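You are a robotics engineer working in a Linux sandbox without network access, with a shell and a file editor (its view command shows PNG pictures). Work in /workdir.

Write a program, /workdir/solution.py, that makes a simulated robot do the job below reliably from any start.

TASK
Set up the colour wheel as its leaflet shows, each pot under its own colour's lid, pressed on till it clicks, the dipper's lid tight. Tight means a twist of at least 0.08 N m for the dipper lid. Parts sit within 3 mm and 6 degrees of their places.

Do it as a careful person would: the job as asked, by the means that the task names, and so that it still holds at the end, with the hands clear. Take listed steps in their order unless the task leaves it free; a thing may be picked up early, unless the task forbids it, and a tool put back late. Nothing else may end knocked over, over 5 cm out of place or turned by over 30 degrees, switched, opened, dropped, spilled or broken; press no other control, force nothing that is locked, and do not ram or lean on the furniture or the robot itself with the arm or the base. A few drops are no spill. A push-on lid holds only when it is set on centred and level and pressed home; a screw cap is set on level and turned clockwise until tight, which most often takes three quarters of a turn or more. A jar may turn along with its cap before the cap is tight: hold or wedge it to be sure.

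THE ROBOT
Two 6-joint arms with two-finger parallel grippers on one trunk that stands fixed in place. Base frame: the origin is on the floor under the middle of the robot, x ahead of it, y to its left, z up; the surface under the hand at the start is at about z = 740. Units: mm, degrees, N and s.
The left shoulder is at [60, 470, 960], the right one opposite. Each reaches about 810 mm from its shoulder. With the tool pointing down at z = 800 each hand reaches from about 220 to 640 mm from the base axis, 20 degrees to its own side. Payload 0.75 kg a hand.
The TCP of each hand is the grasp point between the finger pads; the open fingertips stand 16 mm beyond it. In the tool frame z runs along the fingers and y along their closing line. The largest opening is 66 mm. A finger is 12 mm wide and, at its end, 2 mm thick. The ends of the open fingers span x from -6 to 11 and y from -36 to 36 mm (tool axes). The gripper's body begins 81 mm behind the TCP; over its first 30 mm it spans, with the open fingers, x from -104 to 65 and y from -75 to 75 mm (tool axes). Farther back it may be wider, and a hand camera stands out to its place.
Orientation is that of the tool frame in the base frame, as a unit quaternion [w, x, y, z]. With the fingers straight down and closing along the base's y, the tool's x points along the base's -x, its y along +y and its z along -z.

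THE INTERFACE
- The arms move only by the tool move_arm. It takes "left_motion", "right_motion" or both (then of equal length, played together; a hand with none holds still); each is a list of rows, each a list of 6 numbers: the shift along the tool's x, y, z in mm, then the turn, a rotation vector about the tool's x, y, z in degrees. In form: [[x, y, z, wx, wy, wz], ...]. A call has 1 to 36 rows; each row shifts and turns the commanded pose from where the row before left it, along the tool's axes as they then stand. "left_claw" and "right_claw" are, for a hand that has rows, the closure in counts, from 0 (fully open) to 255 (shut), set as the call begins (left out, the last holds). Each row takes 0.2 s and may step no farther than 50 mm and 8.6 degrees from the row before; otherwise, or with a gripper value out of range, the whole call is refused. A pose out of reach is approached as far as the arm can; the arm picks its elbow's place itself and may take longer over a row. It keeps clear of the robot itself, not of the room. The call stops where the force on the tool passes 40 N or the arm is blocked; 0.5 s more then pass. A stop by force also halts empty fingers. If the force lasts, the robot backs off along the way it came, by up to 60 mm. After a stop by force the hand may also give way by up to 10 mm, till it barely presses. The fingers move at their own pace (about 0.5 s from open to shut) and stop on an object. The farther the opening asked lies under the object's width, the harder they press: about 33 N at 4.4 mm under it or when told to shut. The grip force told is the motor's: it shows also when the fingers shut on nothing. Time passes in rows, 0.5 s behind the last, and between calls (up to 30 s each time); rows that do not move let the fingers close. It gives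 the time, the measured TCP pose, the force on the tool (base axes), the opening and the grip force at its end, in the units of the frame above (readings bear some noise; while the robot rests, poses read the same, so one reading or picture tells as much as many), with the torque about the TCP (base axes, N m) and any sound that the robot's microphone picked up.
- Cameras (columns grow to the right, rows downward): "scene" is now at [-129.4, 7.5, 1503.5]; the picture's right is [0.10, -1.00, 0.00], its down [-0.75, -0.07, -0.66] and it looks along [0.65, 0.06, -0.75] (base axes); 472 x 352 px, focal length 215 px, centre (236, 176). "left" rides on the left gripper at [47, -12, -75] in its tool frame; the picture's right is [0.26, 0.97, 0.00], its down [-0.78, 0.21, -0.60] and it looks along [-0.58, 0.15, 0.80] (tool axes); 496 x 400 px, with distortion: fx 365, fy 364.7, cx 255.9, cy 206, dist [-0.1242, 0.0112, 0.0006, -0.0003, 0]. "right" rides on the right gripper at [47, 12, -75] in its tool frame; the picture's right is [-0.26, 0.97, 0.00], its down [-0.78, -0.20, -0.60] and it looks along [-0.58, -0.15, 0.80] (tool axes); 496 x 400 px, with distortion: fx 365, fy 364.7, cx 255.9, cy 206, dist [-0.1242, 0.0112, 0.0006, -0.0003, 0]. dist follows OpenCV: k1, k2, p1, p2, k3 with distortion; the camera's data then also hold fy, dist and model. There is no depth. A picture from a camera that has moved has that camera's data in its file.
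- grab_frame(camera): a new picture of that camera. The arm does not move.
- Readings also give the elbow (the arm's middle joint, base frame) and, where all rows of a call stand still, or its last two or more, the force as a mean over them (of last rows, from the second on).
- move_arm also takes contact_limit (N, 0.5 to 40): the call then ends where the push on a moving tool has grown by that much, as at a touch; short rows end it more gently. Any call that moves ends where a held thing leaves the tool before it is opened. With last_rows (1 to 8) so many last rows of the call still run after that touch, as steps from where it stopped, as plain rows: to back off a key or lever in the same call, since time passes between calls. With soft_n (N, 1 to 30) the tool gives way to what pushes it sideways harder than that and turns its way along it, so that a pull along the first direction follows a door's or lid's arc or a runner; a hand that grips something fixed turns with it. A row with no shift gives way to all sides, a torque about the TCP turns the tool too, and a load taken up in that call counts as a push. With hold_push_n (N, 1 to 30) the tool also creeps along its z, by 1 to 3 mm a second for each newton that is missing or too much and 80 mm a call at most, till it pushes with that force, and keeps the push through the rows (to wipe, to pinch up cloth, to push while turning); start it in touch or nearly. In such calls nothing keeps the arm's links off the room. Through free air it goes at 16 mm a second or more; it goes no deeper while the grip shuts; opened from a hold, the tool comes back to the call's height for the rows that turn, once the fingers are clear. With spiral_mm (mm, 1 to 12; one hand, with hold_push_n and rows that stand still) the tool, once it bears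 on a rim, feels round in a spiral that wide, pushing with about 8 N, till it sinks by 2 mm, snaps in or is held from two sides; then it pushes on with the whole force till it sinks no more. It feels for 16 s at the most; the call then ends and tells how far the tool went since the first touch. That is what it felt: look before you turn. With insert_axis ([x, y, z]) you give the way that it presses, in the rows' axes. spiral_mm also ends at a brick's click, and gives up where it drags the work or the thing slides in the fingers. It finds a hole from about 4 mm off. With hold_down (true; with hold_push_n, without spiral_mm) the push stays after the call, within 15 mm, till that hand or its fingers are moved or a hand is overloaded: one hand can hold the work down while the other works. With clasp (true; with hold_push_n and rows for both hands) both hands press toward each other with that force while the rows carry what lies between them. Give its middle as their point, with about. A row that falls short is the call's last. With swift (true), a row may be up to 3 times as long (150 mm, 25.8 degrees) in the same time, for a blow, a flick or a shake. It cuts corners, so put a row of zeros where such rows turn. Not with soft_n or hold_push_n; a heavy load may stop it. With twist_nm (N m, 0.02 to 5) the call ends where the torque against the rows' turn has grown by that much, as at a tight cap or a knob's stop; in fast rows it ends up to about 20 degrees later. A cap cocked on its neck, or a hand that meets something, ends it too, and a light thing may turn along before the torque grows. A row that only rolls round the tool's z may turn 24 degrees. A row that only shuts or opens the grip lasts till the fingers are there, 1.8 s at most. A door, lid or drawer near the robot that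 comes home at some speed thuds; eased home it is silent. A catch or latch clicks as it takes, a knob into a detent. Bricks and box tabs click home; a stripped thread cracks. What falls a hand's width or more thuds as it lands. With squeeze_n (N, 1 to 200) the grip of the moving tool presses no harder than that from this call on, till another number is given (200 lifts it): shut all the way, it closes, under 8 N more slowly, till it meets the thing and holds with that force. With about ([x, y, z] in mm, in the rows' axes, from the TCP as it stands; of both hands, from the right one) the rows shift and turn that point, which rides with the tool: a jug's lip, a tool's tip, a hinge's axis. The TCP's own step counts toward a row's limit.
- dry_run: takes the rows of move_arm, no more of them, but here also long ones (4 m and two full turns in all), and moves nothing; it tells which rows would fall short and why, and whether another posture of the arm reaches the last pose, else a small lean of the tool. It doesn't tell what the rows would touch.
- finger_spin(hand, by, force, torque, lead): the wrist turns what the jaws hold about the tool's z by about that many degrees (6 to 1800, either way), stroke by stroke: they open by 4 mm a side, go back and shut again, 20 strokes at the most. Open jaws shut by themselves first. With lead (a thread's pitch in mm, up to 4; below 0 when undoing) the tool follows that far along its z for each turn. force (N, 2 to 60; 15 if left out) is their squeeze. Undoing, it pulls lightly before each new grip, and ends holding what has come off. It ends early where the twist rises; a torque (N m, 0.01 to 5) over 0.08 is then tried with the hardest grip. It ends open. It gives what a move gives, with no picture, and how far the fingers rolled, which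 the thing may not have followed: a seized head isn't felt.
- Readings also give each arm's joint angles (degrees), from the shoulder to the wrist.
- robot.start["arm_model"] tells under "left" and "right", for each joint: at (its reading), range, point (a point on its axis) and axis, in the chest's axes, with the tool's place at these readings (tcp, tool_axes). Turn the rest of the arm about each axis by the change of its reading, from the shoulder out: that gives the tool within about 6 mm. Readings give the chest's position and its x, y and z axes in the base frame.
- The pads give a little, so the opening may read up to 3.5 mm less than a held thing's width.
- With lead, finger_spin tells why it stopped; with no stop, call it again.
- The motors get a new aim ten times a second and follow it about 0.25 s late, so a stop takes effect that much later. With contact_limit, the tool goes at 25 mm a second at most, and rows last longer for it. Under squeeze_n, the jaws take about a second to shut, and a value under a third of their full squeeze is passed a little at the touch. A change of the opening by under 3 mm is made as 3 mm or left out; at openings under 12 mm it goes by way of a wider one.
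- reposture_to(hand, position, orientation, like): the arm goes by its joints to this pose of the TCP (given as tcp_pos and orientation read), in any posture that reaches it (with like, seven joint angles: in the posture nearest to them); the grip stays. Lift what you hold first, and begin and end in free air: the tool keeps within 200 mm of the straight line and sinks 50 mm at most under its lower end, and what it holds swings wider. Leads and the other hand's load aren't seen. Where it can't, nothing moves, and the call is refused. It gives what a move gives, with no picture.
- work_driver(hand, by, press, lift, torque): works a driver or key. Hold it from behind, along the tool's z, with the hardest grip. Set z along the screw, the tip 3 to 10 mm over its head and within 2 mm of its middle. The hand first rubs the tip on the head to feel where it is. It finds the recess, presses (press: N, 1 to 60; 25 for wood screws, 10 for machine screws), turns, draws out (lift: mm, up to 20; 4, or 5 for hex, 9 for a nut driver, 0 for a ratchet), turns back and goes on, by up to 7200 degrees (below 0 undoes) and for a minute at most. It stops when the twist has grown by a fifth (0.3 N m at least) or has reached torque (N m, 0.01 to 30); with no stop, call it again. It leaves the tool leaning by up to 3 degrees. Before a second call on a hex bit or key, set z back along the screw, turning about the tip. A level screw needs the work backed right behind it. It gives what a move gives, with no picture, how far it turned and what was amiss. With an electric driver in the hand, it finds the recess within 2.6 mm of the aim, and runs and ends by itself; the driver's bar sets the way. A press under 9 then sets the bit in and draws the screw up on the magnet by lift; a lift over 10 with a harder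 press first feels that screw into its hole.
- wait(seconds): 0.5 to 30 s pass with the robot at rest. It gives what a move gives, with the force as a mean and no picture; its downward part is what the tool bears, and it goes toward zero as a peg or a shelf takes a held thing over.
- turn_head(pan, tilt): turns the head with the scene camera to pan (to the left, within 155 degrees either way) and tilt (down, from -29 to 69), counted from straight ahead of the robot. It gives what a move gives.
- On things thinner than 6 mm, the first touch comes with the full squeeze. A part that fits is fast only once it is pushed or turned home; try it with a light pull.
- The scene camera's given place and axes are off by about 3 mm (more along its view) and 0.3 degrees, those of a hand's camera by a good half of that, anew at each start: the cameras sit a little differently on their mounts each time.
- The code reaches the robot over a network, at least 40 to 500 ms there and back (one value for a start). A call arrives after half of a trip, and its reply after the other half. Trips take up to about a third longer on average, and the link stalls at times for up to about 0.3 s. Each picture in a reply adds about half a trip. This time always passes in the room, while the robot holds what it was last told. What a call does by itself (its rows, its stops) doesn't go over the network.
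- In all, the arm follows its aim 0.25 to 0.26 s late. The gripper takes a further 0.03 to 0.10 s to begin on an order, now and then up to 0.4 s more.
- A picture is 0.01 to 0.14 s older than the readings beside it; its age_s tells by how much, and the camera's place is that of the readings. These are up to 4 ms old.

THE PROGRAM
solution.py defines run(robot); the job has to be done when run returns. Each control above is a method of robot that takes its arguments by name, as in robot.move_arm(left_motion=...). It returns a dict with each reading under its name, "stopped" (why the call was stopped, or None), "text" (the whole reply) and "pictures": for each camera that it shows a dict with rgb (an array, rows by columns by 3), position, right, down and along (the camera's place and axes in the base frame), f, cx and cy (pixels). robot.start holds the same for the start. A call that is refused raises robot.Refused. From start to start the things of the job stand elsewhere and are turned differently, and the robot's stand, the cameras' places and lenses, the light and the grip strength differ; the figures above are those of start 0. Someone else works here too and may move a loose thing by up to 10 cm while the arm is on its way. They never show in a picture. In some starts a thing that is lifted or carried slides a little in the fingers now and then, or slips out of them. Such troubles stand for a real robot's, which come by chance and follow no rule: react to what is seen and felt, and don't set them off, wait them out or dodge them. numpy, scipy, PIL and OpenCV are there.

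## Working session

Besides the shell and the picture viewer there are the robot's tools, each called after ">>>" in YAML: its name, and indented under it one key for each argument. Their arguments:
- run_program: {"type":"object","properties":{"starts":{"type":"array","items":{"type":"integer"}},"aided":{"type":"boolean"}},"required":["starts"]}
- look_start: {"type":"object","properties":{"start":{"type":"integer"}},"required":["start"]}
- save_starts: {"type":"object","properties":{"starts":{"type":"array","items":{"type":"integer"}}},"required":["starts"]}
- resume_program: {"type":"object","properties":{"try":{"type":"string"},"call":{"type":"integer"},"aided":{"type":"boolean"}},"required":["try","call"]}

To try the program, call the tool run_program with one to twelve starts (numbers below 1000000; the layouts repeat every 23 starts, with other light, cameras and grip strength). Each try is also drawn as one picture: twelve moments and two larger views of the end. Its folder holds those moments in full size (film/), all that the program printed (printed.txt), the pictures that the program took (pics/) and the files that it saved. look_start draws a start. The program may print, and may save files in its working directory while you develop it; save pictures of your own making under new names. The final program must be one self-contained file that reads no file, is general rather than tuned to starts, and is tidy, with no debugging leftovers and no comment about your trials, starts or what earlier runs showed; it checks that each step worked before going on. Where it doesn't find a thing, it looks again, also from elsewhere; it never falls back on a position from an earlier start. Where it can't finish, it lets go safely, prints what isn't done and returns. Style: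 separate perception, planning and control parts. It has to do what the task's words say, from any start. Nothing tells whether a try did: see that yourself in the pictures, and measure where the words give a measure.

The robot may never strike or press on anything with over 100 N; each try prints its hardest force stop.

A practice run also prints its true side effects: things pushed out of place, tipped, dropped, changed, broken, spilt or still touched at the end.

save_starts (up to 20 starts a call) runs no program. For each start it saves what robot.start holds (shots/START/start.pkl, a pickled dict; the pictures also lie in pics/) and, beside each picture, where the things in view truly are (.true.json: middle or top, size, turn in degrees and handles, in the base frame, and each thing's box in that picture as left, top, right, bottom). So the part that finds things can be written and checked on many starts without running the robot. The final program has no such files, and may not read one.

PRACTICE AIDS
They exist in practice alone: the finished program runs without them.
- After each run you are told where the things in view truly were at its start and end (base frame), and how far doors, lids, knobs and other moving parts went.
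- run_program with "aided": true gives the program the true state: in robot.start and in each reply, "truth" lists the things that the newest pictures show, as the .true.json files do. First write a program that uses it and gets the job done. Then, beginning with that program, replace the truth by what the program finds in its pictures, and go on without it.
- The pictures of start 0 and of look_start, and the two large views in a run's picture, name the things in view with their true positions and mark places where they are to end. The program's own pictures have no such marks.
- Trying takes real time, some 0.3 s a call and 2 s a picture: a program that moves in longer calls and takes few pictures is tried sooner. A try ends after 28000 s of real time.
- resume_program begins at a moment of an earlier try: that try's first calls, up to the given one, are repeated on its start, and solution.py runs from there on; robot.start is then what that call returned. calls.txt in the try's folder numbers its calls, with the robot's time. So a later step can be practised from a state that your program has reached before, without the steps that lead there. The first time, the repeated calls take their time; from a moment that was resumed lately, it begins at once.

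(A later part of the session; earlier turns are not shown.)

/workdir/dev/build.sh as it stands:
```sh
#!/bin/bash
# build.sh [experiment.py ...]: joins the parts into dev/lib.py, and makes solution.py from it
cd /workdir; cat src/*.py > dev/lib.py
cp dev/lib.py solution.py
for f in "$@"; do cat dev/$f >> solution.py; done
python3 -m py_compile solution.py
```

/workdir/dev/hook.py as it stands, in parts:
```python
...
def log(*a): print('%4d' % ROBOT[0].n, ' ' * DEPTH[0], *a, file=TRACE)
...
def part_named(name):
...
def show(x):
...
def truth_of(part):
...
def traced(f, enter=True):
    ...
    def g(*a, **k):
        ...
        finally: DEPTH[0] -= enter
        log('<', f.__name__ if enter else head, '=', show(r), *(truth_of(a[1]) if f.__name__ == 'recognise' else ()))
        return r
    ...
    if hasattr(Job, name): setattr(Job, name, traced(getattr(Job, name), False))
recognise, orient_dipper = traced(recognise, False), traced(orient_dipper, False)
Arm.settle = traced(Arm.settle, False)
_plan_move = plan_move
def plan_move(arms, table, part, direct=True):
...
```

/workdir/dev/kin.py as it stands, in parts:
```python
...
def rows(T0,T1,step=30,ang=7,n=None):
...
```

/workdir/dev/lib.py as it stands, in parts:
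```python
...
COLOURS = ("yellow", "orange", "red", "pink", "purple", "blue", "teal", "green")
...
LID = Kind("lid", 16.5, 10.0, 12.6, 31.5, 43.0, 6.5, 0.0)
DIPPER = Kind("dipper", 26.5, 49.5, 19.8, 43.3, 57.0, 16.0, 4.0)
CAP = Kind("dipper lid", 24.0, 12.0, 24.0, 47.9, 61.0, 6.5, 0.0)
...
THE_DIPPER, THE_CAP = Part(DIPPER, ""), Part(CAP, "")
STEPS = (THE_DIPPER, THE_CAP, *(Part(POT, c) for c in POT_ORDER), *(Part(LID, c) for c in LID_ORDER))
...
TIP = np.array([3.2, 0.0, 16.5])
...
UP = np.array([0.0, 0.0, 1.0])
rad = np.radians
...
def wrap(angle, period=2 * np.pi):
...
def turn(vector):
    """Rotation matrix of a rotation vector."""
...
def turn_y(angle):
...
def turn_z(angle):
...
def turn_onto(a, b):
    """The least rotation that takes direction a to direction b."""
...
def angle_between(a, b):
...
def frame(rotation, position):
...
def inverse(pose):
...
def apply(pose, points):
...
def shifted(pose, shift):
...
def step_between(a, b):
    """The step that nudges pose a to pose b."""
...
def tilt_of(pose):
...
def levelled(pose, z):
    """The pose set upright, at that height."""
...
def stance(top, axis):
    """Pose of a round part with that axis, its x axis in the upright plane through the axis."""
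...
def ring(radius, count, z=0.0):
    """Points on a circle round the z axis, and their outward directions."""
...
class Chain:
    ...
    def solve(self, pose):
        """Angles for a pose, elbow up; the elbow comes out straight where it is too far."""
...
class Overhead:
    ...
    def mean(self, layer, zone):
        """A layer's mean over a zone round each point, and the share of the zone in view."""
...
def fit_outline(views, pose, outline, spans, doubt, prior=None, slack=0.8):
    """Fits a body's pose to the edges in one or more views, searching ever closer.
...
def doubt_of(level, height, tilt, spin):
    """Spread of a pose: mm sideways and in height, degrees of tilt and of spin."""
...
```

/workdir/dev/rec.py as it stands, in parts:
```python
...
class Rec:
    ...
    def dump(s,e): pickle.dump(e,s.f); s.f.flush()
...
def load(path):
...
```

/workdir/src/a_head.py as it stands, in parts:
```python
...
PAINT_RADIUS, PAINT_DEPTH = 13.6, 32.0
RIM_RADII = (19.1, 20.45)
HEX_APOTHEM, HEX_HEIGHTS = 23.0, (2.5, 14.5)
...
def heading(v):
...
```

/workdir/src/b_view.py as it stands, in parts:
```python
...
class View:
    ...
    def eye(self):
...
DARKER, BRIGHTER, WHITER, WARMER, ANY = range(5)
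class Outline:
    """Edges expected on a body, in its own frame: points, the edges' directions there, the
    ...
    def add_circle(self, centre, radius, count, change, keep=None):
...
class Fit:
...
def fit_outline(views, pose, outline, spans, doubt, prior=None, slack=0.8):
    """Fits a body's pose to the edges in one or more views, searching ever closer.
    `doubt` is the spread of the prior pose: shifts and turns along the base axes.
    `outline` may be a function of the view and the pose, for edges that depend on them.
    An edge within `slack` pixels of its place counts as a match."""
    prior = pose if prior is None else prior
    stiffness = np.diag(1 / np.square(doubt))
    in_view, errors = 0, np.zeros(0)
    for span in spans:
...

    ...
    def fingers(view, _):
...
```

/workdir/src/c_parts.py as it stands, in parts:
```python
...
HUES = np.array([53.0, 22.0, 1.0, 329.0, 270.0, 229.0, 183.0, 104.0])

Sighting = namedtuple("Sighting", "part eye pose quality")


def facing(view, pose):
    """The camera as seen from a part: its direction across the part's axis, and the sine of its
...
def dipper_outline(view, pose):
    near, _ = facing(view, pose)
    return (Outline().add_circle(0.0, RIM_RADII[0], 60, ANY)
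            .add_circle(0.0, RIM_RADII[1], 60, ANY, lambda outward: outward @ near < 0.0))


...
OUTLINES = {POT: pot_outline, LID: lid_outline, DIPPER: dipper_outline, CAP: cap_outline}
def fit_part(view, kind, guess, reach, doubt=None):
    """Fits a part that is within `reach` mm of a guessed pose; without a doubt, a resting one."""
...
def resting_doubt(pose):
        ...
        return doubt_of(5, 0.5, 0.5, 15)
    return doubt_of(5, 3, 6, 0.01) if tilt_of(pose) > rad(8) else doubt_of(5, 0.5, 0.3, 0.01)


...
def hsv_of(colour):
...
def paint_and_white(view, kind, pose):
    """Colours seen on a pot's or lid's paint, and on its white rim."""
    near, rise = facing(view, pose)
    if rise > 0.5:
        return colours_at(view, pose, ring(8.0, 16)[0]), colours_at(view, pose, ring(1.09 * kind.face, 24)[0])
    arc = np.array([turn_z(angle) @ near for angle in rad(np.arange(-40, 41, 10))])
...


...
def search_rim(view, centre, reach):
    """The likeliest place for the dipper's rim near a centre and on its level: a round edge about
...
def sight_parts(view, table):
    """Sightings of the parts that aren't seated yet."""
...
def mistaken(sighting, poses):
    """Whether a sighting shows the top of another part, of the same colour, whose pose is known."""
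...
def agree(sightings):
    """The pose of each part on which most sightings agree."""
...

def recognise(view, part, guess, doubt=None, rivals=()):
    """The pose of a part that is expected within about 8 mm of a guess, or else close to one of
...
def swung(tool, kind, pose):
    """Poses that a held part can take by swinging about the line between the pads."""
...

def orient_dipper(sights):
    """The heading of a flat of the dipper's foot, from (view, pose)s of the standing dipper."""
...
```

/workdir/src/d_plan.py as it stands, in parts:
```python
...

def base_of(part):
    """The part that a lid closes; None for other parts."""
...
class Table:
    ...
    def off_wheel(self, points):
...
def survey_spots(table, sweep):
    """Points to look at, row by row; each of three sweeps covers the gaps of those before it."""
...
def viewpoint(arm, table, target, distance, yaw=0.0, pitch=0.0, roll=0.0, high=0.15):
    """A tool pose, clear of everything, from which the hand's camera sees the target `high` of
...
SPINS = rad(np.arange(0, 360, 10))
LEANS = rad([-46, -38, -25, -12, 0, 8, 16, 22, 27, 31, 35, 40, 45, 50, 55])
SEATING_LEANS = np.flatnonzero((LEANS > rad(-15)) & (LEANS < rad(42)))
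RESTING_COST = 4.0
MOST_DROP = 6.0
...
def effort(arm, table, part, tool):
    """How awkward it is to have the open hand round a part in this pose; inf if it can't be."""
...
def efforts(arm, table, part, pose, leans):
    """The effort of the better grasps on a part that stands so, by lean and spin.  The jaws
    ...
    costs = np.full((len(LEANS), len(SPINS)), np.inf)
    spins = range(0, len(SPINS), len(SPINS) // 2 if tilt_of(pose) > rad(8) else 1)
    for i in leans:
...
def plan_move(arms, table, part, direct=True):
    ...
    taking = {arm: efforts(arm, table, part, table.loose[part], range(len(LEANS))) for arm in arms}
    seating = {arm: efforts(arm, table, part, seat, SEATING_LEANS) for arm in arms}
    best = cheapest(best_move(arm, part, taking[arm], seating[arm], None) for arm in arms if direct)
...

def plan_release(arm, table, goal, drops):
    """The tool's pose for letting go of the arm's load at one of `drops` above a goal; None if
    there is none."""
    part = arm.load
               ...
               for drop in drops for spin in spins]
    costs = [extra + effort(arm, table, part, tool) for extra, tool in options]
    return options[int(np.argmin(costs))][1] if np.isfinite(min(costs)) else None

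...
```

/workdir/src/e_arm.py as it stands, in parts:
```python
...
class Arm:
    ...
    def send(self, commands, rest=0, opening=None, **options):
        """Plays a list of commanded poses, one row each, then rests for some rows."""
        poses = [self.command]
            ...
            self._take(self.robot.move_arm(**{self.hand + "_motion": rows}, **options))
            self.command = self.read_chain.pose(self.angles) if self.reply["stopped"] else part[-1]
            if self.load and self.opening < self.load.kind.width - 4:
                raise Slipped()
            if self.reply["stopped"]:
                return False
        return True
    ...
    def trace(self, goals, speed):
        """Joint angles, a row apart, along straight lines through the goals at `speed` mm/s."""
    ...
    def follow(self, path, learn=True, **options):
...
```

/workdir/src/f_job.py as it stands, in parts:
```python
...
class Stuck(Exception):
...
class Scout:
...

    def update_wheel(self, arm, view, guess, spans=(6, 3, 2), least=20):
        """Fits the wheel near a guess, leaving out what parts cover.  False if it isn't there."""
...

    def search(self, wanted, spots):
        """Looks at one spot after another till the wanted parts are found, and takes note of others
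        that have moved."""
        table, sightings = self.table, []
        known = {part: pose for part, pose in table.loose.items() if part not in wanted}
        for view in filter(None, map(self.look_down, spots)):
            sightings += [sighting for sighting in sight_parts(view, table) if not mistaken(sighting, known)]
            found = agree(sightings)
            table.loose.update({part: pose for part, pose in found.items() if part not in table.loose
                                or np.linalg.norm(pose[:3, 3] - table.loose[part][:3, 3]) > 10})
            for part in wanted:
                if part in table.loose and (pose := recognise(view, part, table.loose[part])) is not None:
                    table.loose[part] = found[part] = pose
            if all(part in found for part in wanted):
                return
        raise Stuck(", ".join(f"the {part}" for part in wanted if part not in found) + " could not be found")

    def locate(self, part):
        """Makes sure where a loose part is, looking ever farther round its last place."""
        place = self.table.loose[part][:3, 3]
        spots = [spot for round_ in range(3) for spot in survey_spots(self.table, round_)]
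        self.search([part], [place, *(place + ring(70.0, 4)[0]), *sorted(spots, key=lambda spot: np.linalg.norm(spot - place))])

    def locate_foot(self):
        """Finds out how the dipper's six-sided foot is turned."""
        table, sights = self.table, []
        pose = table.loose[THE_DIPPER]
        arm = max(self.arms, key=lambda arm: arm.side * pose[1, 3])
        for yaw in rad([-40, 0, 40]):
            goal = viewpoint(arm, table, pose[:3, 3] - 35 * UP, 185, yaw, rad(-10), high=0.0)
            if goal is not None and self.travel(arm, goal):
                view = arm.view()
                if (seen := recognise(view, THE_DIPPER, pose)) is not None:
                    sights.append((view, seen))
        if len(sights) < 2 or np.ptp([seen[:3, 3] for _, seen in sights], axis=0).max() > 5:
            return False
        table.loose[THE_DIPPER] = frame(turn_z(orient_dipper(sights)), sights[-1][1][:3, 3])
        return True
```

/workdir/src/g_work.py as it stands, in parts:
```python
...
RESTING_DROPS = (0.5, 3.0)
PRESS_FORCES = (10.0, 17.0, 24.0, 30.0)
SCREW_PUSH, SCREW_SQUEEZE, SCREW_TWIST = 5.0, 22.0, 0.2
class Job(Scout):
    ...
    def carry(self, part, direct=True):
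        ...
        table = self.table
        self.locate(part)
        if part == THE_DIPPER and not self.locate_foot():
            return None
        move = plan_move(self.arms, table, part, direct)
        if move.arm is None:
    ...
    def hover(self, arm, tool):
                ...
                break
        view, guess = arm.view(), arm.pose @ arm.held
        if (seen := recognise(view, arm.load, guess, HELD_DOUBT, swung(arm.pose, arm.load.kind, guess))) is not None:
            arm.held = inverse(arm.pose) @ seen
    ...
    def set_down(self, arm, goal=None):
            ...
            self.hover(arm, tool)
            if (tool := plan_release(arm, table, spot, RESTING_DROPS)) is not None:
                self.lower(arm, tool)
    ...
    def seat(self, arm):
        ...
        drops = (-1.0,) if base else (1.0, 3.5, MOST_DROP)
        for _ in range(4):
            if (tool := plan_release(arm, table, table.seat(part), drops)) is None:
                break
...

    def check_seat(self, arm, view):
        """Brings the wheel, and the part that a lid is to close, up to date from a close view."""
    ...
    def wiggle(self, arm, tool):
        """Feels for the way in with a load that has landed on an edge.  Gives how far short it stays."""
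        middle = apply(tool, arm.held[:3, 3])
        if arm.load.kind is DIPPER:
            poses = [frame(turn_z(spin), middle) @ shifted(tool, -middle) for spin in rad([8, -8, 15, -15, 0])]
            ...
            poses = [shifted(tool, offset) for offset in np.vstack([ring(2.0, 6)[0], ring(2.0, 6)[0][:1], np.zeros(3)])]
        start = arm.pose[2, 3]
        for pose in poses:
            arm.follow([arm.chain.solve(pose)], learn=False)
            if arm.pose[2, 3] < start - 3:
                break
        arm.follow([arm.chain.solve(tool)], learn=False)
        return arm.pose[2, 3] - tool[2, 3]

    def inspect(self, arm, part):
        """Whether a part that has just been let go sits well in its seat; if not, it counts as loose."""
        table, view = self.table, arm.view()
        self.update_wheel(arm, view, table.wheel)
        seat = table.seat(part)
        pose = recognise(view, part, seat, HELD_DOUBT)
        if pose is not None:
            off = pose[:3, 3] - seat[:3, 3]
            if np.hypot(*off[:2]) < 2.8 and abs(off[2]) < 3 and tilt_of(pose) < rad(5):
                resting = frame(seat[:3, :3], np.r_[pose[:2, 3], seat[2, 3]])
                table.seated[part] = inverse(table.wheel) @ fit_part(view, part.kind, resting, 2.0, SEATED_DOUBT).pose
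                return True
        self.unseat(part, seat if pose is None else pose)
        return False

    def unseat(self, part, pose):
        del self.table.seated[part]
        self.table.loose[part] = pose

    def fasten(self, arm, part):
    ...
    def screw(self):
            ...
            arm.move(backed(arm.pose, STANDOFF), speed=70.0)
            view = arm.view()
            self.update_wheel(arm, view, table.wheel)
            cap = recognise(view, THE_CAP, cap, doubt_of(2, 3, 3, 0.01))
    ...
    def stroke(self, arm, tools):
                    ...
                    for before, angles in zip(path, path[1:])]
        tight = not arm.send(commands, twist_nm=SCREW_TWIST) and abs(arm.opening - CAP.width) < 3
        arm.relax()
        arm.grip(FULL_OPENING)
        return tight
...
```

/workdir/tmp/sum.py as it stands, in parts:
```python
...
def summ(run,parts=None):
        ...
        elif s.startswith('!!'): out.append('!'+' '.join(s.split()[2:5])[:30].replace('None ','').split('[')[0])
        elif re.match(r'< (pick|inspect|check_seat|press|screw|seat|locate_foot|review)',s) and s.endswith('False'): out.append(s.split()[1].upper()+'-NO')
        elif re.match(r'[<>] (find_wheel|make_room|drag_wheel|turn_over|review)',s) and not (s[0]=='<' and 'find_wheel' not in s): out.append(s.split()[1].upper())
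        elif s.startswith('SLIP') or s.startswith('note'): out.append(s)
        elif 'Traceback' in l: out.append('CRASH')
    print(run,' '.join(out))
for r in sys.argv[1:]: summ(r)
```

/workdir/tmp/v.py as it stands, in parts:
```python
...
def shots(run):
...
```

```bash
cd /workdir && cat > tmp/ed.py <<'EOF'
def sub(path, old, new, count=1):
    s=open(path).read(); assert s.count(old)>=1, (path, old); open(path,'w').write(s.replace(old,new,count))
def between(path, start, end, new):
    s=open(path).read(); a=s.index(start); b=s.index(end,a) if end else len(s); open(path,'w').write(s[:a]+new+s[b:])
EOF
python3 - <<'EOF'
import sys; sys.path.insert(0,'tmp')
from ed import *
C,D,E,F,G='src/c_parts.py','src/d_plan.py','src/e_arm.py','src/f_job.py','src/g_work.py'
sub(C,'''    if rise > 0.5:
        return colours_at''','''    if rise > 0.5 or kind is LID:
        return colours_at''')
between(C,'def recognise(','def orient_dipper(','''def bears_colour(view, part, pose):
    """Whether a part's own colour shows where it would in that pose."""
    if not part.colour:
        return True
    paint = paint_and_white(view, part.kind, pose)[0]
    return len(paint) > 0 and abs(wrap(hsv_of(paint.mean(0))[0] - HUES[COLOURS.index(part.colour)], 360)) < 35


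def recognise(view, part, guess, doubt=None, rivals=()):
    """The pose of a part that is expected within about 8 mm of a guess, or else close to one of
    the rival guesses; None if it isn't there."""
    if part.kind is DIPPER:
        score, middle = max((search_rim(view, start[:3, 3], 8) for start in (guess, *rivals)), key=lambda found: found[0])
        return fit_part(view, DIPPER, frame(guess[:3, :3], middle), 1.0, doubt).pose if score > 0.25 else None
    fits = []
    for start in (guess, *rivals, *(shifted(guess, offset) for offset in ring(6.0, 6)[0])):
        fits.append(fit_part(view, part.kind, start, 4.0, doubt))
        if fits[0].share > 0.8 or fits[-1].share > 0.9:
            break
    fit = max(fits, key=lambda fit: fit.matched)
    if angle_between(fit.pose[:3, 2], guess[:3, 2]) > rad(6):
        fit = fit_part(view, part.kind, fit.pose, 1.0, doubt)
    return fit.pose if fit.matched >= 18 and fit.share > 0.55 and bears_colour(view, part, fit.pose) else None


def loosened(tool, kind, pose):
    """Poses that a held part can take by sliding down, or by swinging about the line between the pads."""
    pinch = apply(tool, TIP - [0.0, 0.0, kind.inset + 2])
    swings = () if kind is DIPPER else rad([10, -10, 20, -20, 32, -32])
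    return ([shifted(pose, -slide * UP) for slide in (3.0, 6.0, 9.0)]
            + [frame(turn(swing * tool[:3, 1]), pinch) @ shifted(pose, -pinch) for swing in swings])


def triangulate(views, part, guess):
    """The pose of a part whose height and tilt aren't known, from a guess made in the first of
    several views; None if they agree on none."""
    def fit_from(start, spans):
        return fit_outline(views, start, OUTLINES[part.kind], spans, doubt_of(4, 4, 10, 0.01), slack=1.0)

    sight = guess[:3, 3] - views[0].eye
    fits = [fit_from(shifted(guess, rise * sight / sight[2]), (9, 6, 4, 3, 2)) for rise in range(-16, 37, 4)]
    fit = fit_from(max(fits, key=lambda fit: fit.matched).pose, (4, 3, 2))
    shows = sum(bears_colour(view, part, fit.pose) for view in views)
    return fit.pose if fit.matched > 50 and fit.share > 0.55 and shows > 1 else None


''')
sub(C,'''    return doubt_of(5, 3, 6, 0.01) if tilt_of(pose) > rad(8) else''','''    return doubt_of(5, 3, 6, 0.01) if tilt_of(pose) > rad(4) else''')

sub(D,'len(SPINS) // 2 if tilt_of(pose) > rad(8) else 1)','len(SPINS) // 2 if tilt_of(pose) > rad(15) else 1)')
sub(D,'''    seating = {arm: efforts(arm, table, part, seat, SEATING_LEANS) for arm in arms}''','''    seating = {arm: efforts(arm, table, part, seat, SEATING_LEANS) + SEATING_COSTS for arm in arms}''')
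sub(D,'''RESTING_COST = 4.0''','''SEATING_COSTS = (np.maximum(0.0, LEANS[:, None] - rad(22)) / rad(6)) ** 2
RESTING_COST = 4.0''')
sub(D,'''def plan_release(arm, table, goal, drops):
    """The tool's pose for letting go of the arm's load at one of `drops` above a goal; None if
    there is none."""''','''def plan_release(arm, table, goal, drops, most_turn=np.pi):
    """The tool's pose for letting go of the arm's load at one of `drops` above a goal, turned no
    farther than `most_turn` from how it is now; None if there is none."""''')
sub(D,'''    costs = [extra + effort(arm, table, part, tool) for extra, tool in options]
''','''    costs = [extra + effort(arm, table, part, tool) if np.linalg.norm(step_between(arm.pose, tool)[3:]) <= most_turn
             else np.inf for extra, tool in options]
''')

sub(E,'''            self.command = self.read_chain.pose(self.angles) if self.reply["stopped"] else part[-1]
''','''            halted = self.reply["stopped"] or "out of reach" in self.reply["text"]
            self.command = self.read_chain.pose(self.angles) if halted else part[-1]
''')
sub(E,'''            if self.reply["stopped"]:
                return False''','''            if halted:
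                return False''')
sub(E,'''then rests for some rows."""''','''then rests for some rows.  False if
        the arm was stopped or fell short."""''')

sub(F,'spans=(6, 3, 2), least=20','spans=(6, 3, 2), least=12')
between(F,'    def search(self, wanted, spots):',None,'''    def search(self, wanted, spots):
        """Looks at one spot after another till the wanted parts are found, and takes note of others
        that have moved.  Gives the last view."""
        table, sightings = self.table, []
        known = {part: pose for part, pose in table.loose.items() if part not in wanted}
        for view in filter(None, map(self.look_down, spots)):
            sightings += [sighting for sighting in sight_parts(view, table) if not mistaken(sighting, known)]
            found = agree(sightings)
            table.loose.update({part: pose for part, pose in found.items() if part not in table.loose
                                or np.linalg.norm(pose[:3, 3] - table.loose[part][:3, 3]) > 10})
            for part in wanted:
                if part in table.loose and (pose := recognise(view, part, table.loose[part])) is not None:
                    table.loose[part] = found[part] = pose
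            if all(part in found for part in wanted):
                return view
        raise Stuck(", ".join(f"the {part}" for part in wanted if part not in found) + " could not be found")

    def look_round(self, point):
        """Close views of a point from three sides."""
        arm, views = max(self.arms, key=lambda arm: arm.side * point[1]), []
        for yaw in rad([-40, 0, 40]):
            goal = viewpoint(arm, self.table, point, 185, yaw, rad(-10), high=0.0)
            if goal is not None and self.travel(arm, goal):
                views.append(arm.view())
        return views

    def locate(self, part):
        """Makes sure where a loose part is, looking ever farther round its last place.  On the wheel
        it may rest at any height, so there it is seen from several sides.  False if it stays unsure."""
        table, place = self.table, self.table.loose[part][:3, 3]
        spots = sorted((spot for sweep in range(3) for spot in survey_spots(table, sweep)),
                       key=lambda spot: np.linalg.norm(spot - place))
        view = self.search([part], [place, *(place + ring(70.0, 4)[0]), *spots])
        pose = table.loose[part]
        if table.off_wheel(pose[:3, 3]) > part.kind.radius and part is not THE_DIPPER:
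            return True
        views = self.look_round(pose[:3, 3] - part.kind.height / 1.5 * UP)
        if table.off_wheel(pose[:3, 3]) <= part.kind.radius:
            if (pose := triangulate([view, *views], part, pose)) is None:
                return False
            table.loose[part] = pose
        return part is not THE_DIPPER or self.locate_foot(views)

    def locate_foot(self, views):
        """Finds out how the dipper's six-sided foot is turned.  False if the views don't agree."""
        sights = [(view, seen) for view in views
                  if (seen := recognise(view, THE_DIPPER, self.table.loose[THE_DIPPER])) is not None]
        if len(sights) < 2 or np.ptp([seen[:3, 3] for _, seen in sights], axis=0).max() > 5:
            return False
        pose = sights[-1][1]
        self.table.loose[THE_DIPPER] = frame(turn_onto(UP, pose[:3, 2]) @ turn_z(orient_dipper(sights)), pose[:3, 3])
        return True
''')

sub(G,'''        self.locate(part)
        if part == THE_DIPPER and not self.locate_foot():
            return None
''','''        if not self.locate(part):
            return None
''')
sub(G,'swung(arm.pose','loosened(arm.pose')
sub(G,'''            if (tool := plan_release(arm, table, spot, RESTING_DROPS)) is not None:''','''            if (tool := plan_release(arm, table, spot, RESTING_DROPS, MOST_TURN)) is not None:''')
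sub(G,'''PRESS_FORCES =''','''MOST_TURN = rad(36)
PRESS_FORCES =''')
between(G,'        for _ in range(4):\n            if (tool := plan_release(arm, table, table.seat','    def check_seat','''        wheel_sure = False
        for _ in range(4):
            if (tool := plan_release(arm, table, table.seat(part), drops)) is None:
                break
            if not self.check_seat(arm, self.hover(arm, tool)) and not wheel_sure:
                self.find_wheel(arm)
                wheel_sure = True
                continue
            seat, wheel_sure = table.seat(part), False
            if (tool := plan_release(arm, table, seat, drops, MOST_TURN)) is None:
                continue
            if self.insert(arm, tool, depth - ((tool @ arm.held)[2, 3] - seat[2, 3])):
                table.seated[part] = inverse(table.wheel) @ seat
                self.let_go(arm, part.kind)
                return True
        return False

    def insert(self, arm, tool, way_in):
        """Lowers the load into its seat.  True if it is far enough in to slide home when let go."""
        kind, short = arm.load.kind, self.lower(arm, tool, way_in)
        caught = 0.6 * way_in if kind in (LID, CAP) else way_in - 1.2
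        if kind is CAP or short > (caught if kind is DIPPER else 0.6 * way_in):
            short = self.wiggle(arm, tool)
        return short < caught or kind is CAP

''')
between(G,'        middle = apply(tool, arm.held[:3, 3])\n','    def unseat','''        start = arm.pose[2, 3]
        for offset in np.vstack([ring(2.0, 6)[0], ring(2.0, 6)[0][:1], np.zeros(3)]):
            arm.follow([arm.chain.solve(shifted(tool, offset))], learn=False)
            if arm.pose[2, 3] < start - 3:
                break
        arm.follow([arm.chain.solve(tool)], learn=False)
        return arm.pose[2, 3] - tool[2, 3]

    def inspect(self, arm, part):
        """Whether a part that has just been let go sits well in its seat; if not, it counts as loose.
        Where the first look leaves a doubt, the wheel and the part are sought afresh."""
        table, view, post = self.table, arm.view(), arm.pose
        self.update_wheel(arm, view, table.wheel)
        seat = table.seat(part)
        pose = recognise(view, part, seat, HELD_DOUBT)
        if pose is not None and sits(pose, seat):
            pose = fit_part(view, part.kind, frame(seat[:3, :3], np.r_[pose[:2, 3], seat[2, 3]]), 2.0, SEATED_DOUBT).pose
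        else:
            self.find_wheel(arm)
            self.unseat(part, table.seat(part) if pose is None else pose)
            if not (self.locate(part) and sits(table.loose[part], table.seat(part)) and self.travel(arm, post)):
                return False
            pose = levelled(table.loose.pop(part), seat[2, 3])
        table.seated[part] = inverse(table.wheel) @ pose
        return True

''')
sub(G,'''        tight = not arm.send(commands, twist_nm=SCREW_TWIST) and abs(arm.opening - CAP.width) < 3
''','''        arm.send(commands, twist_nm=SCREW_TWIST)
        tight = "torque grew" in str(arm.reply["stopped"]) and abs(arm.opening - CAP.width) < 3
''')
sub(D,'''def base_of(part):''','''def sits(pose, seat):
    """Whether a part in that pose sits well in a seat."""
    off = pose[:3, 3] - seat[:3, 3]
    return np.hypot(*off[:2]) < 2.8 and abs(off[2]) < 2.8 and tilt_of(pose) < rad(5)


def base_of(part):''')
sub('dev/hook.py',"recognise, orient_dipper = traced(recognise, False), traced(orient_dipper, False)","recognise, orient_dipper, triangulate = traced(recognise, False), traced(orient_dipper, False), traced(triangulate, False)")
sub('dev/hook.py',"if f.__name__ == 'recognise'","if f.__name__ in ('recognise', 'triangulate')")
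sub('tmp/sum.py',"locate_foot|review","locate|review")
sub('tmp/sum.py',"        elif s.startswith('SLIP')","        elif s.startswith('< triangulate'): out.append('TRI'+('-NO' if '= None' in s else ''))\n        elif s.startswith('SLIP')")
sub('tmp/sum.py',"    print(run,' '.join(out))","""    text=' '.join(out).replace('!stopped in row ','').replace('!snap','')
    if BRIEF: text='\\n'.join(l for l in text.split('\\n') if re.search('NO|SLIP|CRASH|TRI|DRAG|TURN|ROOM|note|!|.FIND',l) or l.count('low')>1+l.count('via'))
    print(run,text)""")
sub('tmp/sum.py',"for r in sys.argv[1:]: summ(r)","BRIEF=sys.argv[1]=='-b'\nfor r in sys.argv[1+BRIEF:]: summ(r.replace('runs/',''))")
EOF
dev/build.sh hook.py; cat > tmp/h10.py <<'EOF'
from v import *
v=[v for v in shots('runs/021_start22') if v.n==101][0]
g=stance(np.array([348.9,-13.8,838.1]),UP)
for G in [g,*loosened(v.tool,DIPPER,g)]: 
    s,m=search_rim(v,G[:3,3],8); fit=fit_part(v,DIPPER,frame(g[:3,:3],m),1.0,HELD_DOUBT); print(round(s,2),m-g[:3,3],fit.pose[:3,3]-g[:3,3],fit.matched,np.degrees(tilt_of(fit.pose)))
import re
f=lambda t: np.array([float(x) for x in t.split()])
for run in ('021_start7','021_start1','021_start21','021_start3','021_start9'):
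    V={v.n:v for v in shots('runs/'+run)}; lines=open('runs/'+run+'/trace.txt').read().split('\n')
    for l,m in zip(lines,lines[1:]):
        if '< hover' in m and 'recognise dipper [' in l:
            v=V[int(l[:5])]; x=re.search(r'\[([^\]]*)\]<([\d.]+)@(-?\d+)',l); g=stance(f(x[1]),turn_z(rad(float(x[3])))@turn_y(rad(float(x[2])))@UP)
            r=recognise(v,THE_DIPPER,g,HELD_DOUBT,loosened(v.tool,DIPPER,g)); r0=recognise(v,THE_DIPPER,g,HELD_DOUBT)
            T=[e for e in v.truth if e['name']=='water dipper'][0]
            print(run,v.n,[round(search_rim(v,G[:3,3],8)[0],2) for G in [g,*loosened(v.tool,DIPPER,g)]],r[:3,3]-g[:3,3],'%.1f'%np.degrees(tilt_of(r)),r0[:3,3]-g[:3,3],'true dz %.1f'%(T['centre'][2]+24.75-g[2,3]),T['tilt'])
EOF
python3 tmp/h10.py
```

```text
0.11 [-7.8  7.2  0. ] [-7.51  6.86 -0.29] 33 1.1049746905566689
0.33 [-2.4  7.2 -3. ] [-2.14  7.06 -3.02] 45 0.5746969522566246
0.44 [ 0.   1.2 -6. ] [ 0.23  0.17 -6.63] 63 1.0866647859967953
0.35 [ 1.8 -3.  -9. ] [ 0.79 -1.72 -8.19] 55 0.42444087350641807
021_start7 98 [np.float32(0.41), np.float32(0.54), np.float32(0.24), np.float32(0.22)] [ 4.21 -4.44 -2.93] 0.9 [0.42 0.01 0.16] true dz -0.8 1
021_start7 114 [np.float32(0.48), np.float32(0.39), np.float32(0.21), np.float32(0.15)] [ 0.38 -0.63 -0.39] 0.6 [ 0.38 -0.63 -0.39] true dz -1.0 2
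021_start7 131 [np.float32(0.49), np.float32(0.36), np.float32(0.23), np.float32(0.15)] [ 1.61 -2.24 -1.08] 1.6 [ 1.61 -2.24 -1.08] true dz -0.6 2
021_start1 99 [np.float32(0.42), np.float32(0.32), np.float32(0.27), np.float32(0.19)] [ 0.21 -0.36 -0.25] 0.4 [ 0.21 -0.36 -0.25] true dz -0.4 0
021_start21 112 [np.float32(0.39), np.float32(0.33), np.float32(0.35), np.float32(0.34)] [ 1.28 -0.79  0.17] 0.8 [ 1.28 -0.79  0.17] true dz 0.6 0
021_start21 134 [np.float32(0.28), np.float32(0.31), np.float32(0.38), np.float32(0.48)] [ 4.18 -2.81 -8.39] 1.0 [-1.73  5.39  0.14] true dz 1.2 4
021_start21 153 [np.float32(0.28), np.float32(0.3), np.float32(0.36), np.float32(0.32)] [ 4.43 -6.76 -5.56] 2.9 [-5.07 -2.27 -0.18] true dz -0.9 4
021_start21 169 [np.float32(0.27), np.float32(0.32), np.float32(0.35), np.float32(0.23)] [ 8.2  -4.92 -6.45] 2.3 [0.47 0.31 0.17] true dz 1.9 1Traceback (most recent call last):
  File "/workdir/tmp/h10.py", line 15, in <module>
    print(run,v.n,[round(search_rim(v,G[:3,3],8)[0],2) for G in [g,*loosened(v.tool,DIPPER,g)]],r[:3,3]-g[:3,3],'%.1f'%np.degrees(tilt_of(r)),r0[:3,3]-g[:3,3],'true dz %.1f'%(T['centre'][2]+24.75-g[2,3]),T['tilt'])
                                                                                                                                              ~~^^^^^^
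TypeError: 'NoneType' object is not subscriptable
```

```bash
cd /workdir && cat > tmp/h11.py <<'EOF'
from v import *
import re, pickle
f=lambda t: np.array([float(x) for x in t.split()])
def held_cases(name='dipper'):
    out=[]
    import glob
    for run in sorted(glob.glob('runs/017*')+glob.glob('runs/021*')):
        V={v.n:v for v in shots(run)}; lines=open(run+'/trace.txt').read().split('\n')
        for l,m in zip(lines,lines[1:]):
            if '< hover' in m and 'recognise %s ['%name in l:
                v=V[int(l[:5])]; x=re.search(r'\[([^\]]*)\]<([\d.]+)@(-?\d+)',l); g=stance(f(x[1]),turn_z(rad(float(x[3])))@turn_y(rad(float(x[2])))@UP)
                v.run=run[5:]; out.append((v,g))
    return out
if __name__=='__main__':
    C=held_cases(); pickle.dump(C,open('tmp/held_dipper.pkl','wb')); print(len(C))
    ims=[]
    for v,g in C[::3][:8]:
        p=recognise(v,THE_DIPPER,g,HELD_DOUBT); p=g if p is None else p
        ims.append(crop(v,p[:3,3]-6*UP,110,1.7,[apply(p,ring(r,20,z)[0]) for r,z in ((19.1,0),(21.65,-8))],'%s %d'%(v.run,v.n)))
    cv2.imwrite('tmp/a.png',np.vstack([np.hstack(ims[:4]),np.hstack(ims[4:8])]))
EOF
python3 tmp/h11.py
```

```text
28
```

View /workdir/tmp/a.png

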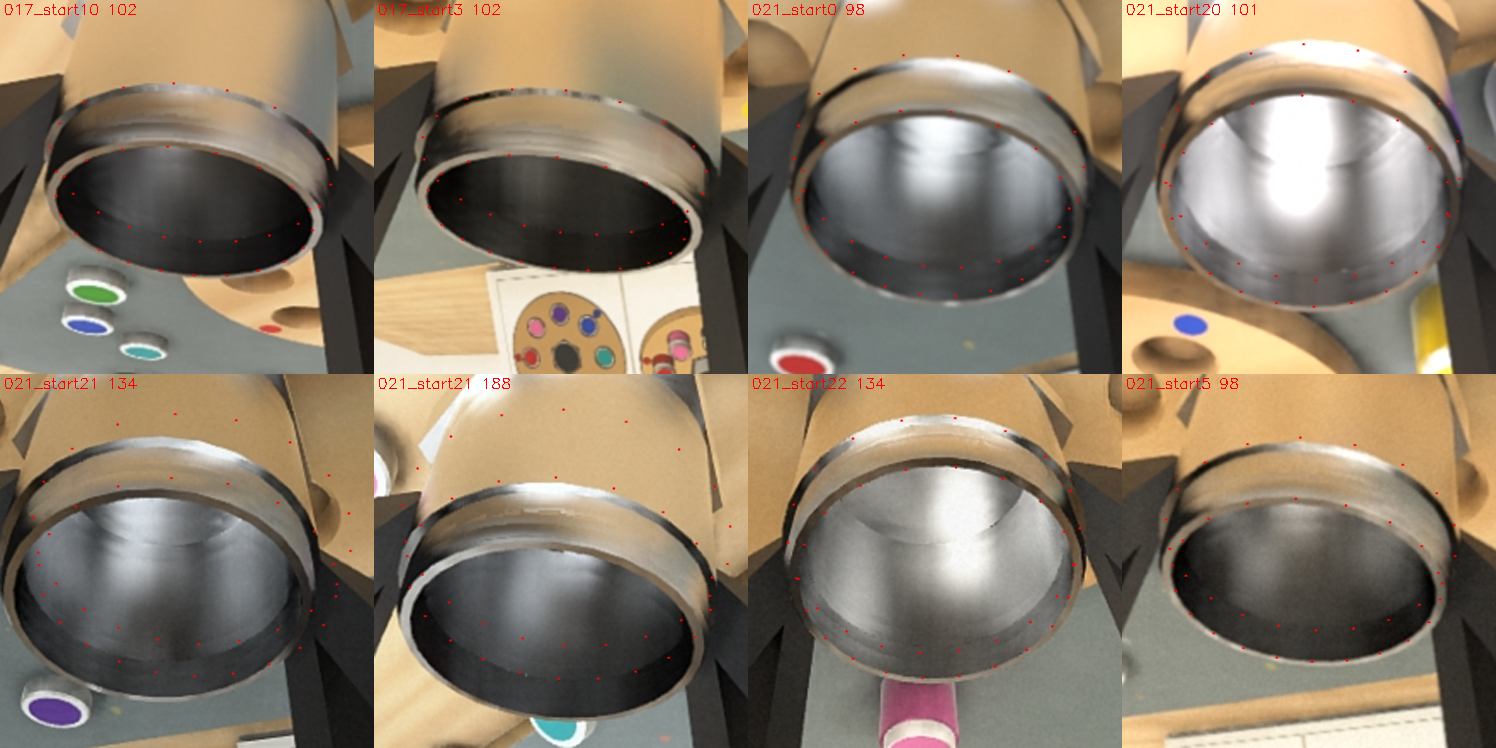

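```bash
cd /workdir && python3 - <<'EOF'
import sys; sys.path.insert(0,'tmp')
from ed import *
B,C,D,E,F,G='src/b_view.py','src/c_parts.py','src/d_plan.py','src/e_arm.py','src/f_job.py','src/g_work.py'
sub(B,'''    `doubt` is the spread of the prior pose: shifts and turns along the base axes.
''','''    `doubt` is the spread of the prior pose: shifts and turns along the base axes, or a matrix
    with one such step in each column.
''')
sub(B,'''    stiffness = np.diag(1 / np.square(doubt))
''','''    stiffness = np.diag(1 / np.square(doubt)) if np.ndim(doubt) == 1 else np.linalg.inv(doubt @ doubt.T)
''')
sub(C,'''    near, _ = facing(view, pose)
    return (Outline().add_circle(0.0, RIM_RADII[0], 60, ANY)
            .add_circle(0.0, RIM_RADII[1], 60, ANY, lambda outward: outward @ near < 0.0))
''','''    """The edges of the rim and, from close by, of the shoulder under it."""
    near, _ = facing(view, pose)
    close = np.linalg.norm(pose[:3, 3] - view.eye) < 110
    return (Outline().add_circle(0.0, RIM_RADII[0], 60, ANY)
            .add_circle(0.0, RIM_RADII[1], 60, ANY, lambda outward: (outward @ near < 0.0) | close)
            .add_circle(-SHOULDER_DEPTH * UP, DIPPER.width / 2, 60, ANY, lambda outward: (outward @ near > 0.4) & close))
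''')
sub('src/a_head.py','RIM_RADII = (19.1, 20.45)','RIM_RADII, SHOULDER_DEPTH = (19.1, 20.45), 7.6')
between(C,'def recognise(','def triangulate(','''def best_fit(view, part, guesses, doubt):
    """The pose of a part that is close to the first guess or else to another; None if it isn't."""
    fits = []
    for guess in guesses:
        fits.append(fit_part(view, part.kind, guess, 2.0 if part.kind is DIPPER else 4.0, doubt))
        if fits[0].share > 0.8 or fits[-1].share > 0.9:
            break
    fit = max(fits, key=lambda fit: fit.matched)
    if angle_between(fit.pose[:3, 2], guesses[0][:3, 2]) > rad(6):
        fit = fit_part(view, part.kind, fit.pose, 1.0, doubt)
    return fit.pose if fit.matched >= 18 and fit.share > 0.55 and bears_colour(view, part, fit.pose) else None


def recognise(view, part, guess, doubt=None):
    """The pose of a part that is expected within about 8 mm of a guess; None if it isn't there."""
    if part.kind is DIPPER:
        score, middle = search_rim(view, guess[:3, 3], 8)
        return fit_part(view, DIPPER, frame(guess[:3, :3], middle), 1.0, doubt).pose if score > 0.25 else None
    return best_fit(view, part, [guess, *(shifted(guess, offset) for offset in ring(6.0, 6)[0])], doubt)


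def recognise_held(view, part, tool, guess):
    """The pose of a part between the fingers.  They centre it, but it may have slid along them or
    swung about the line between the pads.  None if it isn't seen."""
    pinch = apply(tool, TIP - [0.0, 0.0, part.kind.inset + 2])
    swings = rad([4, -4, 8, -8, 13, -13] if part.kind is DIPPER else [10, -10, 20, -20, 32, -32])
    forward = np.cross(tool[:3, 1], UP)
    guesses = [shifted(guess, ahead * forward - slide * UP) for ahead in (0.0, 3.0, -3.0) for slide in (0.0, 3.0, 6.0, 9.0)]
    guesses += [frame(turn(swing * tool[:3, 1]), pinch) @ shifted(guess, -pinch) for swing in swings]
    doubt = np.kron(np.eye(2), guess[:3, :3] @ turn_z(heading(guess[:3, :3].T @ tool[:3, 1])))
    return best_fit(view, part, guesses, doubt * np.r_[1.0, 3.0, 3.0, rad([4.0, 1.2, 0.01])])


''')
sub(G,'''        view, guess = arm.view(), arm.pose @ arm.held
        if (seen := recognise(view, arm.load, guess, HELD_DOUBT, loosened(arm.pose, arm.load.kind, guess))) is not None:''','''        view = arm.view()
        if (seen := recognise_held(view, arm.load, arm.pose, arm.pose @ arm.held)) is not None:''')
sub(G,'HELD_DOUBT','LAID_DOUBT',9)
sub('dev/hook.py',"_plan_move = plan_move","""_held = recognise_held
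def recognise_held(view, part, tool, guess):
    r = _held(view, part, tool, guess); log('< recognise', part, show(guess), '=', show(r), *truth_of(part)); return r
_plan_move = plan_move""")
EOF
dev/build.sh hook.py; cat > tmp/h12.py <<'EOF'
from v import *
import pickle, lib
for v,g in pickle.load(open('tmp/held_dipper.pkl','rb')):
    r=recognise_held(v,THE_DIPPER,v.tool,g)
    T=[e for e in v.truth if e['name']=='water dipper'][0]; W=[e for e in v.truth if 'disc' in e['name']]
    if r is None: print(v.run,v.n,None); continue
    fit=fit_part(v,DIPPER,r,1.0,doubt_of(.1,.1,.1,.01)); A=np.c_[np.cross(v.tool[:3,1],UP),v.tool[:3,1],UP]
    print(v.run,v.n,'%.2f'%fit.share,(r[:3,3]-g[:3,3])@A,'y %.1f'%apply(inverse(v.tool),r[:3,3])[1],'tilt %.1f/%d'%(np.degrees(tilt_of(r)),T['tilt']),'dz err %.1f'%(r[2,3]-T['centre'][2]-24.75))
EOF
python3 tmp/h12.py
```

```text
017_start10 102 0.83 [-0.73  0.19 -0.12] y 0.1 tilt 0.5/0 dz err -0.5
017_start10 128 0.80 [-0.21  0.06  0.83] y 0.1 tilt 2.7/0 dz err 0.6
017_start2 108 0.81 [-0.18 -0.01  0.69] y -0.0 tilt 2.2/1 dz err 0.2
017_start3 102 0.86 [-0.57  0.01  1.31] y 0.0 tilt 0.2/0 dz err 0.7
017_start6 99 0.82 [-1.86 -0.31 -0.03] y -0.3 tilt 1.9/1 dz err -0.4
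017_start6 126 0.82 [ 0.17 -0.23 -1.02] y -0.2 tilt 1.2/1 dz err -1.2
021_start0 98 0.83 [-0.54  0.12  0.67] y 0.1 tilt 1.6/0 dz err 0.1
021_start1 99 0.90 [-0.89 -0.02  0.52] y -0.1 tilt 1.4/0 dz err 0.9
021_start13 136 0.80 [-1.35 -0.28  0.62] y -0.3 tilt 1.1/1 dz err -0.6
021_start20 101 0.81 [ 0.11 -0.42  0.58] y -0.4 tilt 1.0/1 dz err -0.7
021_start20 129 0.80 [ 0.4  -0.15  0.26] y -0.1 tilt 0.8/1 dz err 0.0
021_start21 112 0.81 [2.5  0.35 0.02] y 0.3 tilt 1.0/0 dz err -0.6
021_start21 134 0.64 [ 0.35  0.03 -1.12] y 0.3 tilt 5.7/4 dz err -2.4
021_start21 153 None
021_start21 169 0.58 [ 2.2   0.81 -0.89] y -0.9 tilt 1.8/1 dz err -2.7
021_start21 188 None
021_start21 211 0.83 [ 0.56  0.24 -0.91] y 0.2 tilt 1.6/1 dz err -0.8
021_start22 101 0.73 [ 0.71  0.16 -7.11] y 0.2 tilt 1.1/1 dz err -1.8
021_start22 134 0.78 [ 3.47  0.08 -0.88] y 0.1 tilt 1.8/0 dz err -0.6
021_start3 102 0.86 [-0.85  0.    0.74] y -0.0 tilt 0.9/1 dz err -0.1
021_start4 101 0.78 [-0.39 -0.07  0.28] y -0.1 tilt 0.8/1 dz err -0.5
021_start5 98 0.89 [-0.05  0.02 -0.06] y 0.0 tilt 1.6/1 dz err -0.5
021_start7 98 0.82 [ 2.44  0.09 -0.84] y 0.1 tilt 1.2/1 dz err -0.1
021_start7 114 0.81 [ 2.92 -0.34 -1.27] y 0.1 tilt 1.2/2 dz err -0.3
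021_start7 131 0.82 [ 2.13 -0.25 -0.91] y 0.1 tilt 1.1/2 dz err -0.3
021_start8 101 0.82 [-0.62 -0.14  0.25] y -0.2 tilt 2.7/1 dz err -1.5
021_start8 127 0.83 [ 0.44  0.18 -0.04] y 0.2 tilt 0.2/0 dz err 1.0
021_start9 113 0.79 [-0.48 -0.16 -0.29] y -0.1 tilt 0.7/1 dz err -0.4
```

```bash
cd /workdir && python3 - <<'EOF'
import sys; sys.path.insert(0,'tmp')
from ed import *
C='src/c_parts.py'
sub(C,"    fit = max(fits, key=lambda fit: fit.matched)\n    if angle_between(fit.pose[:3, 2], guesses[0][:3, 2]) > rad(6):","    fit = max(fits, key=lambda fit: fit.matched * (1.08 if fit is fits[0] else 1.0))\n    if angle_between(fit.pose[:3, 2], guesses[0][:3, 2]) > rad(4):")
sub(C,"    swings = rad([4, -4, 8, -8, 13, -13] if part.kind is DIPPER else [10, -10, 20, -20, 32, -32])\n","")
sub(C,"for swing in swings]","for swing in SWINGS]")
sub(C,"rad([4.0, 1.2, 0.01])","rad([1.0 if part.kind is DIPPER else 2.0, 0.8, 0.01])")
sub(C,"\nSighting = ","SWINGS = rad([5, -5, 10, -10, 16, -16, 23, -23, 31, -31])\n\nSighting = ")
EOF
dev/build.sh hook.py; cat > tmp/h13.py <<'EOF'
from v import *
import pickle, re, glob, os, time
f=lambda t: np.array([float(x) for x in t.split()])
P=lambda x: stance(f(x[0]),turn_z(rad(float(x[2])))@turn_y(rad(float(x[1])))@UP)
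stats={}
for run in sorted(glob.glob('runs/017*')+glob.glob('runs/021*')):
    V={v.n:v for v in shots(run)}; lines=open(run+'/trace.txt').read().split('\n')
    for l,m in zip(lines,lines[1:]):
        if '< hover' in m and 'recognise' in l:
            v=V[int(l[:5])]; X=re.findall(r'\[([^\]]*)\]<([\d.]+)@(-?\d+)',l); g=P(X[0]); old=P(X[1]) if len(X)>1 else None
            part=[p for p in STEPS if str(p)==l.split('recognise ')[1].split(' [')[0]][0]
            r=recognise_held(v,part,v.tool,g); T=[e for e in v.truth if part_named(e['name'])==part]
            if r is None: print(run[5:],v.n,part,None); continue
            if not T: continue
            T=T[0]; dz=apply(r,-part.kind.height/2*UP)[2]-T['centre'][2]; dt=np.degrees(tilt_of(r))-T['tilt']
            stats.setdefault(part.kind.name,[]).append((dz,dt,*((apply(old,-part.kind.height/2*UP)[2]-T['centre'][2],np.degrees(tilt_of(old))-T['tilt']) if old is not None else (0,0))))
            if abs(dz)>2.5 or abs(dt)>3: print(run[5:],v.n,part,'dz %.1f tilt %.1f/%d'%(dz,np.degrees(tilt_of(r)),T['tilt']))
for k,s in stats.items(): s=np.array(s); print(k,len(s),s.mean(0),s.std(0))
EOF
python3 tmp/h13.py
```

```text
017_start6 601 pink lid None
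021_start13 323 red pot dz 2.8 tilt 91.1/89
021_start13 573 blue pot dz 3.5 tilt 93.3/90
021_start20 287 orange pot dz -0.5 tilt 4.0/1
021_start20 384 green pot dz 4.8 tilt 89.7/90
021_start21 134 dipper dz -0.5 tilt 0.5/4
021_start21 153 dipper None
021_start21 169 dipper None
021_start21 188 dipper None
dipper 25 [-0.43 -0.15 -0.49  0.1 ] [0.63 0.88 0.74 0.91]
pot 118 [0.12 0.08 0.04 0.38] [0.9  0.85 0.95 0.99]
lid 68 [ 0.31 -0.16  0.42 -0.17] [0.41 0.43 0.53 0.97]
```

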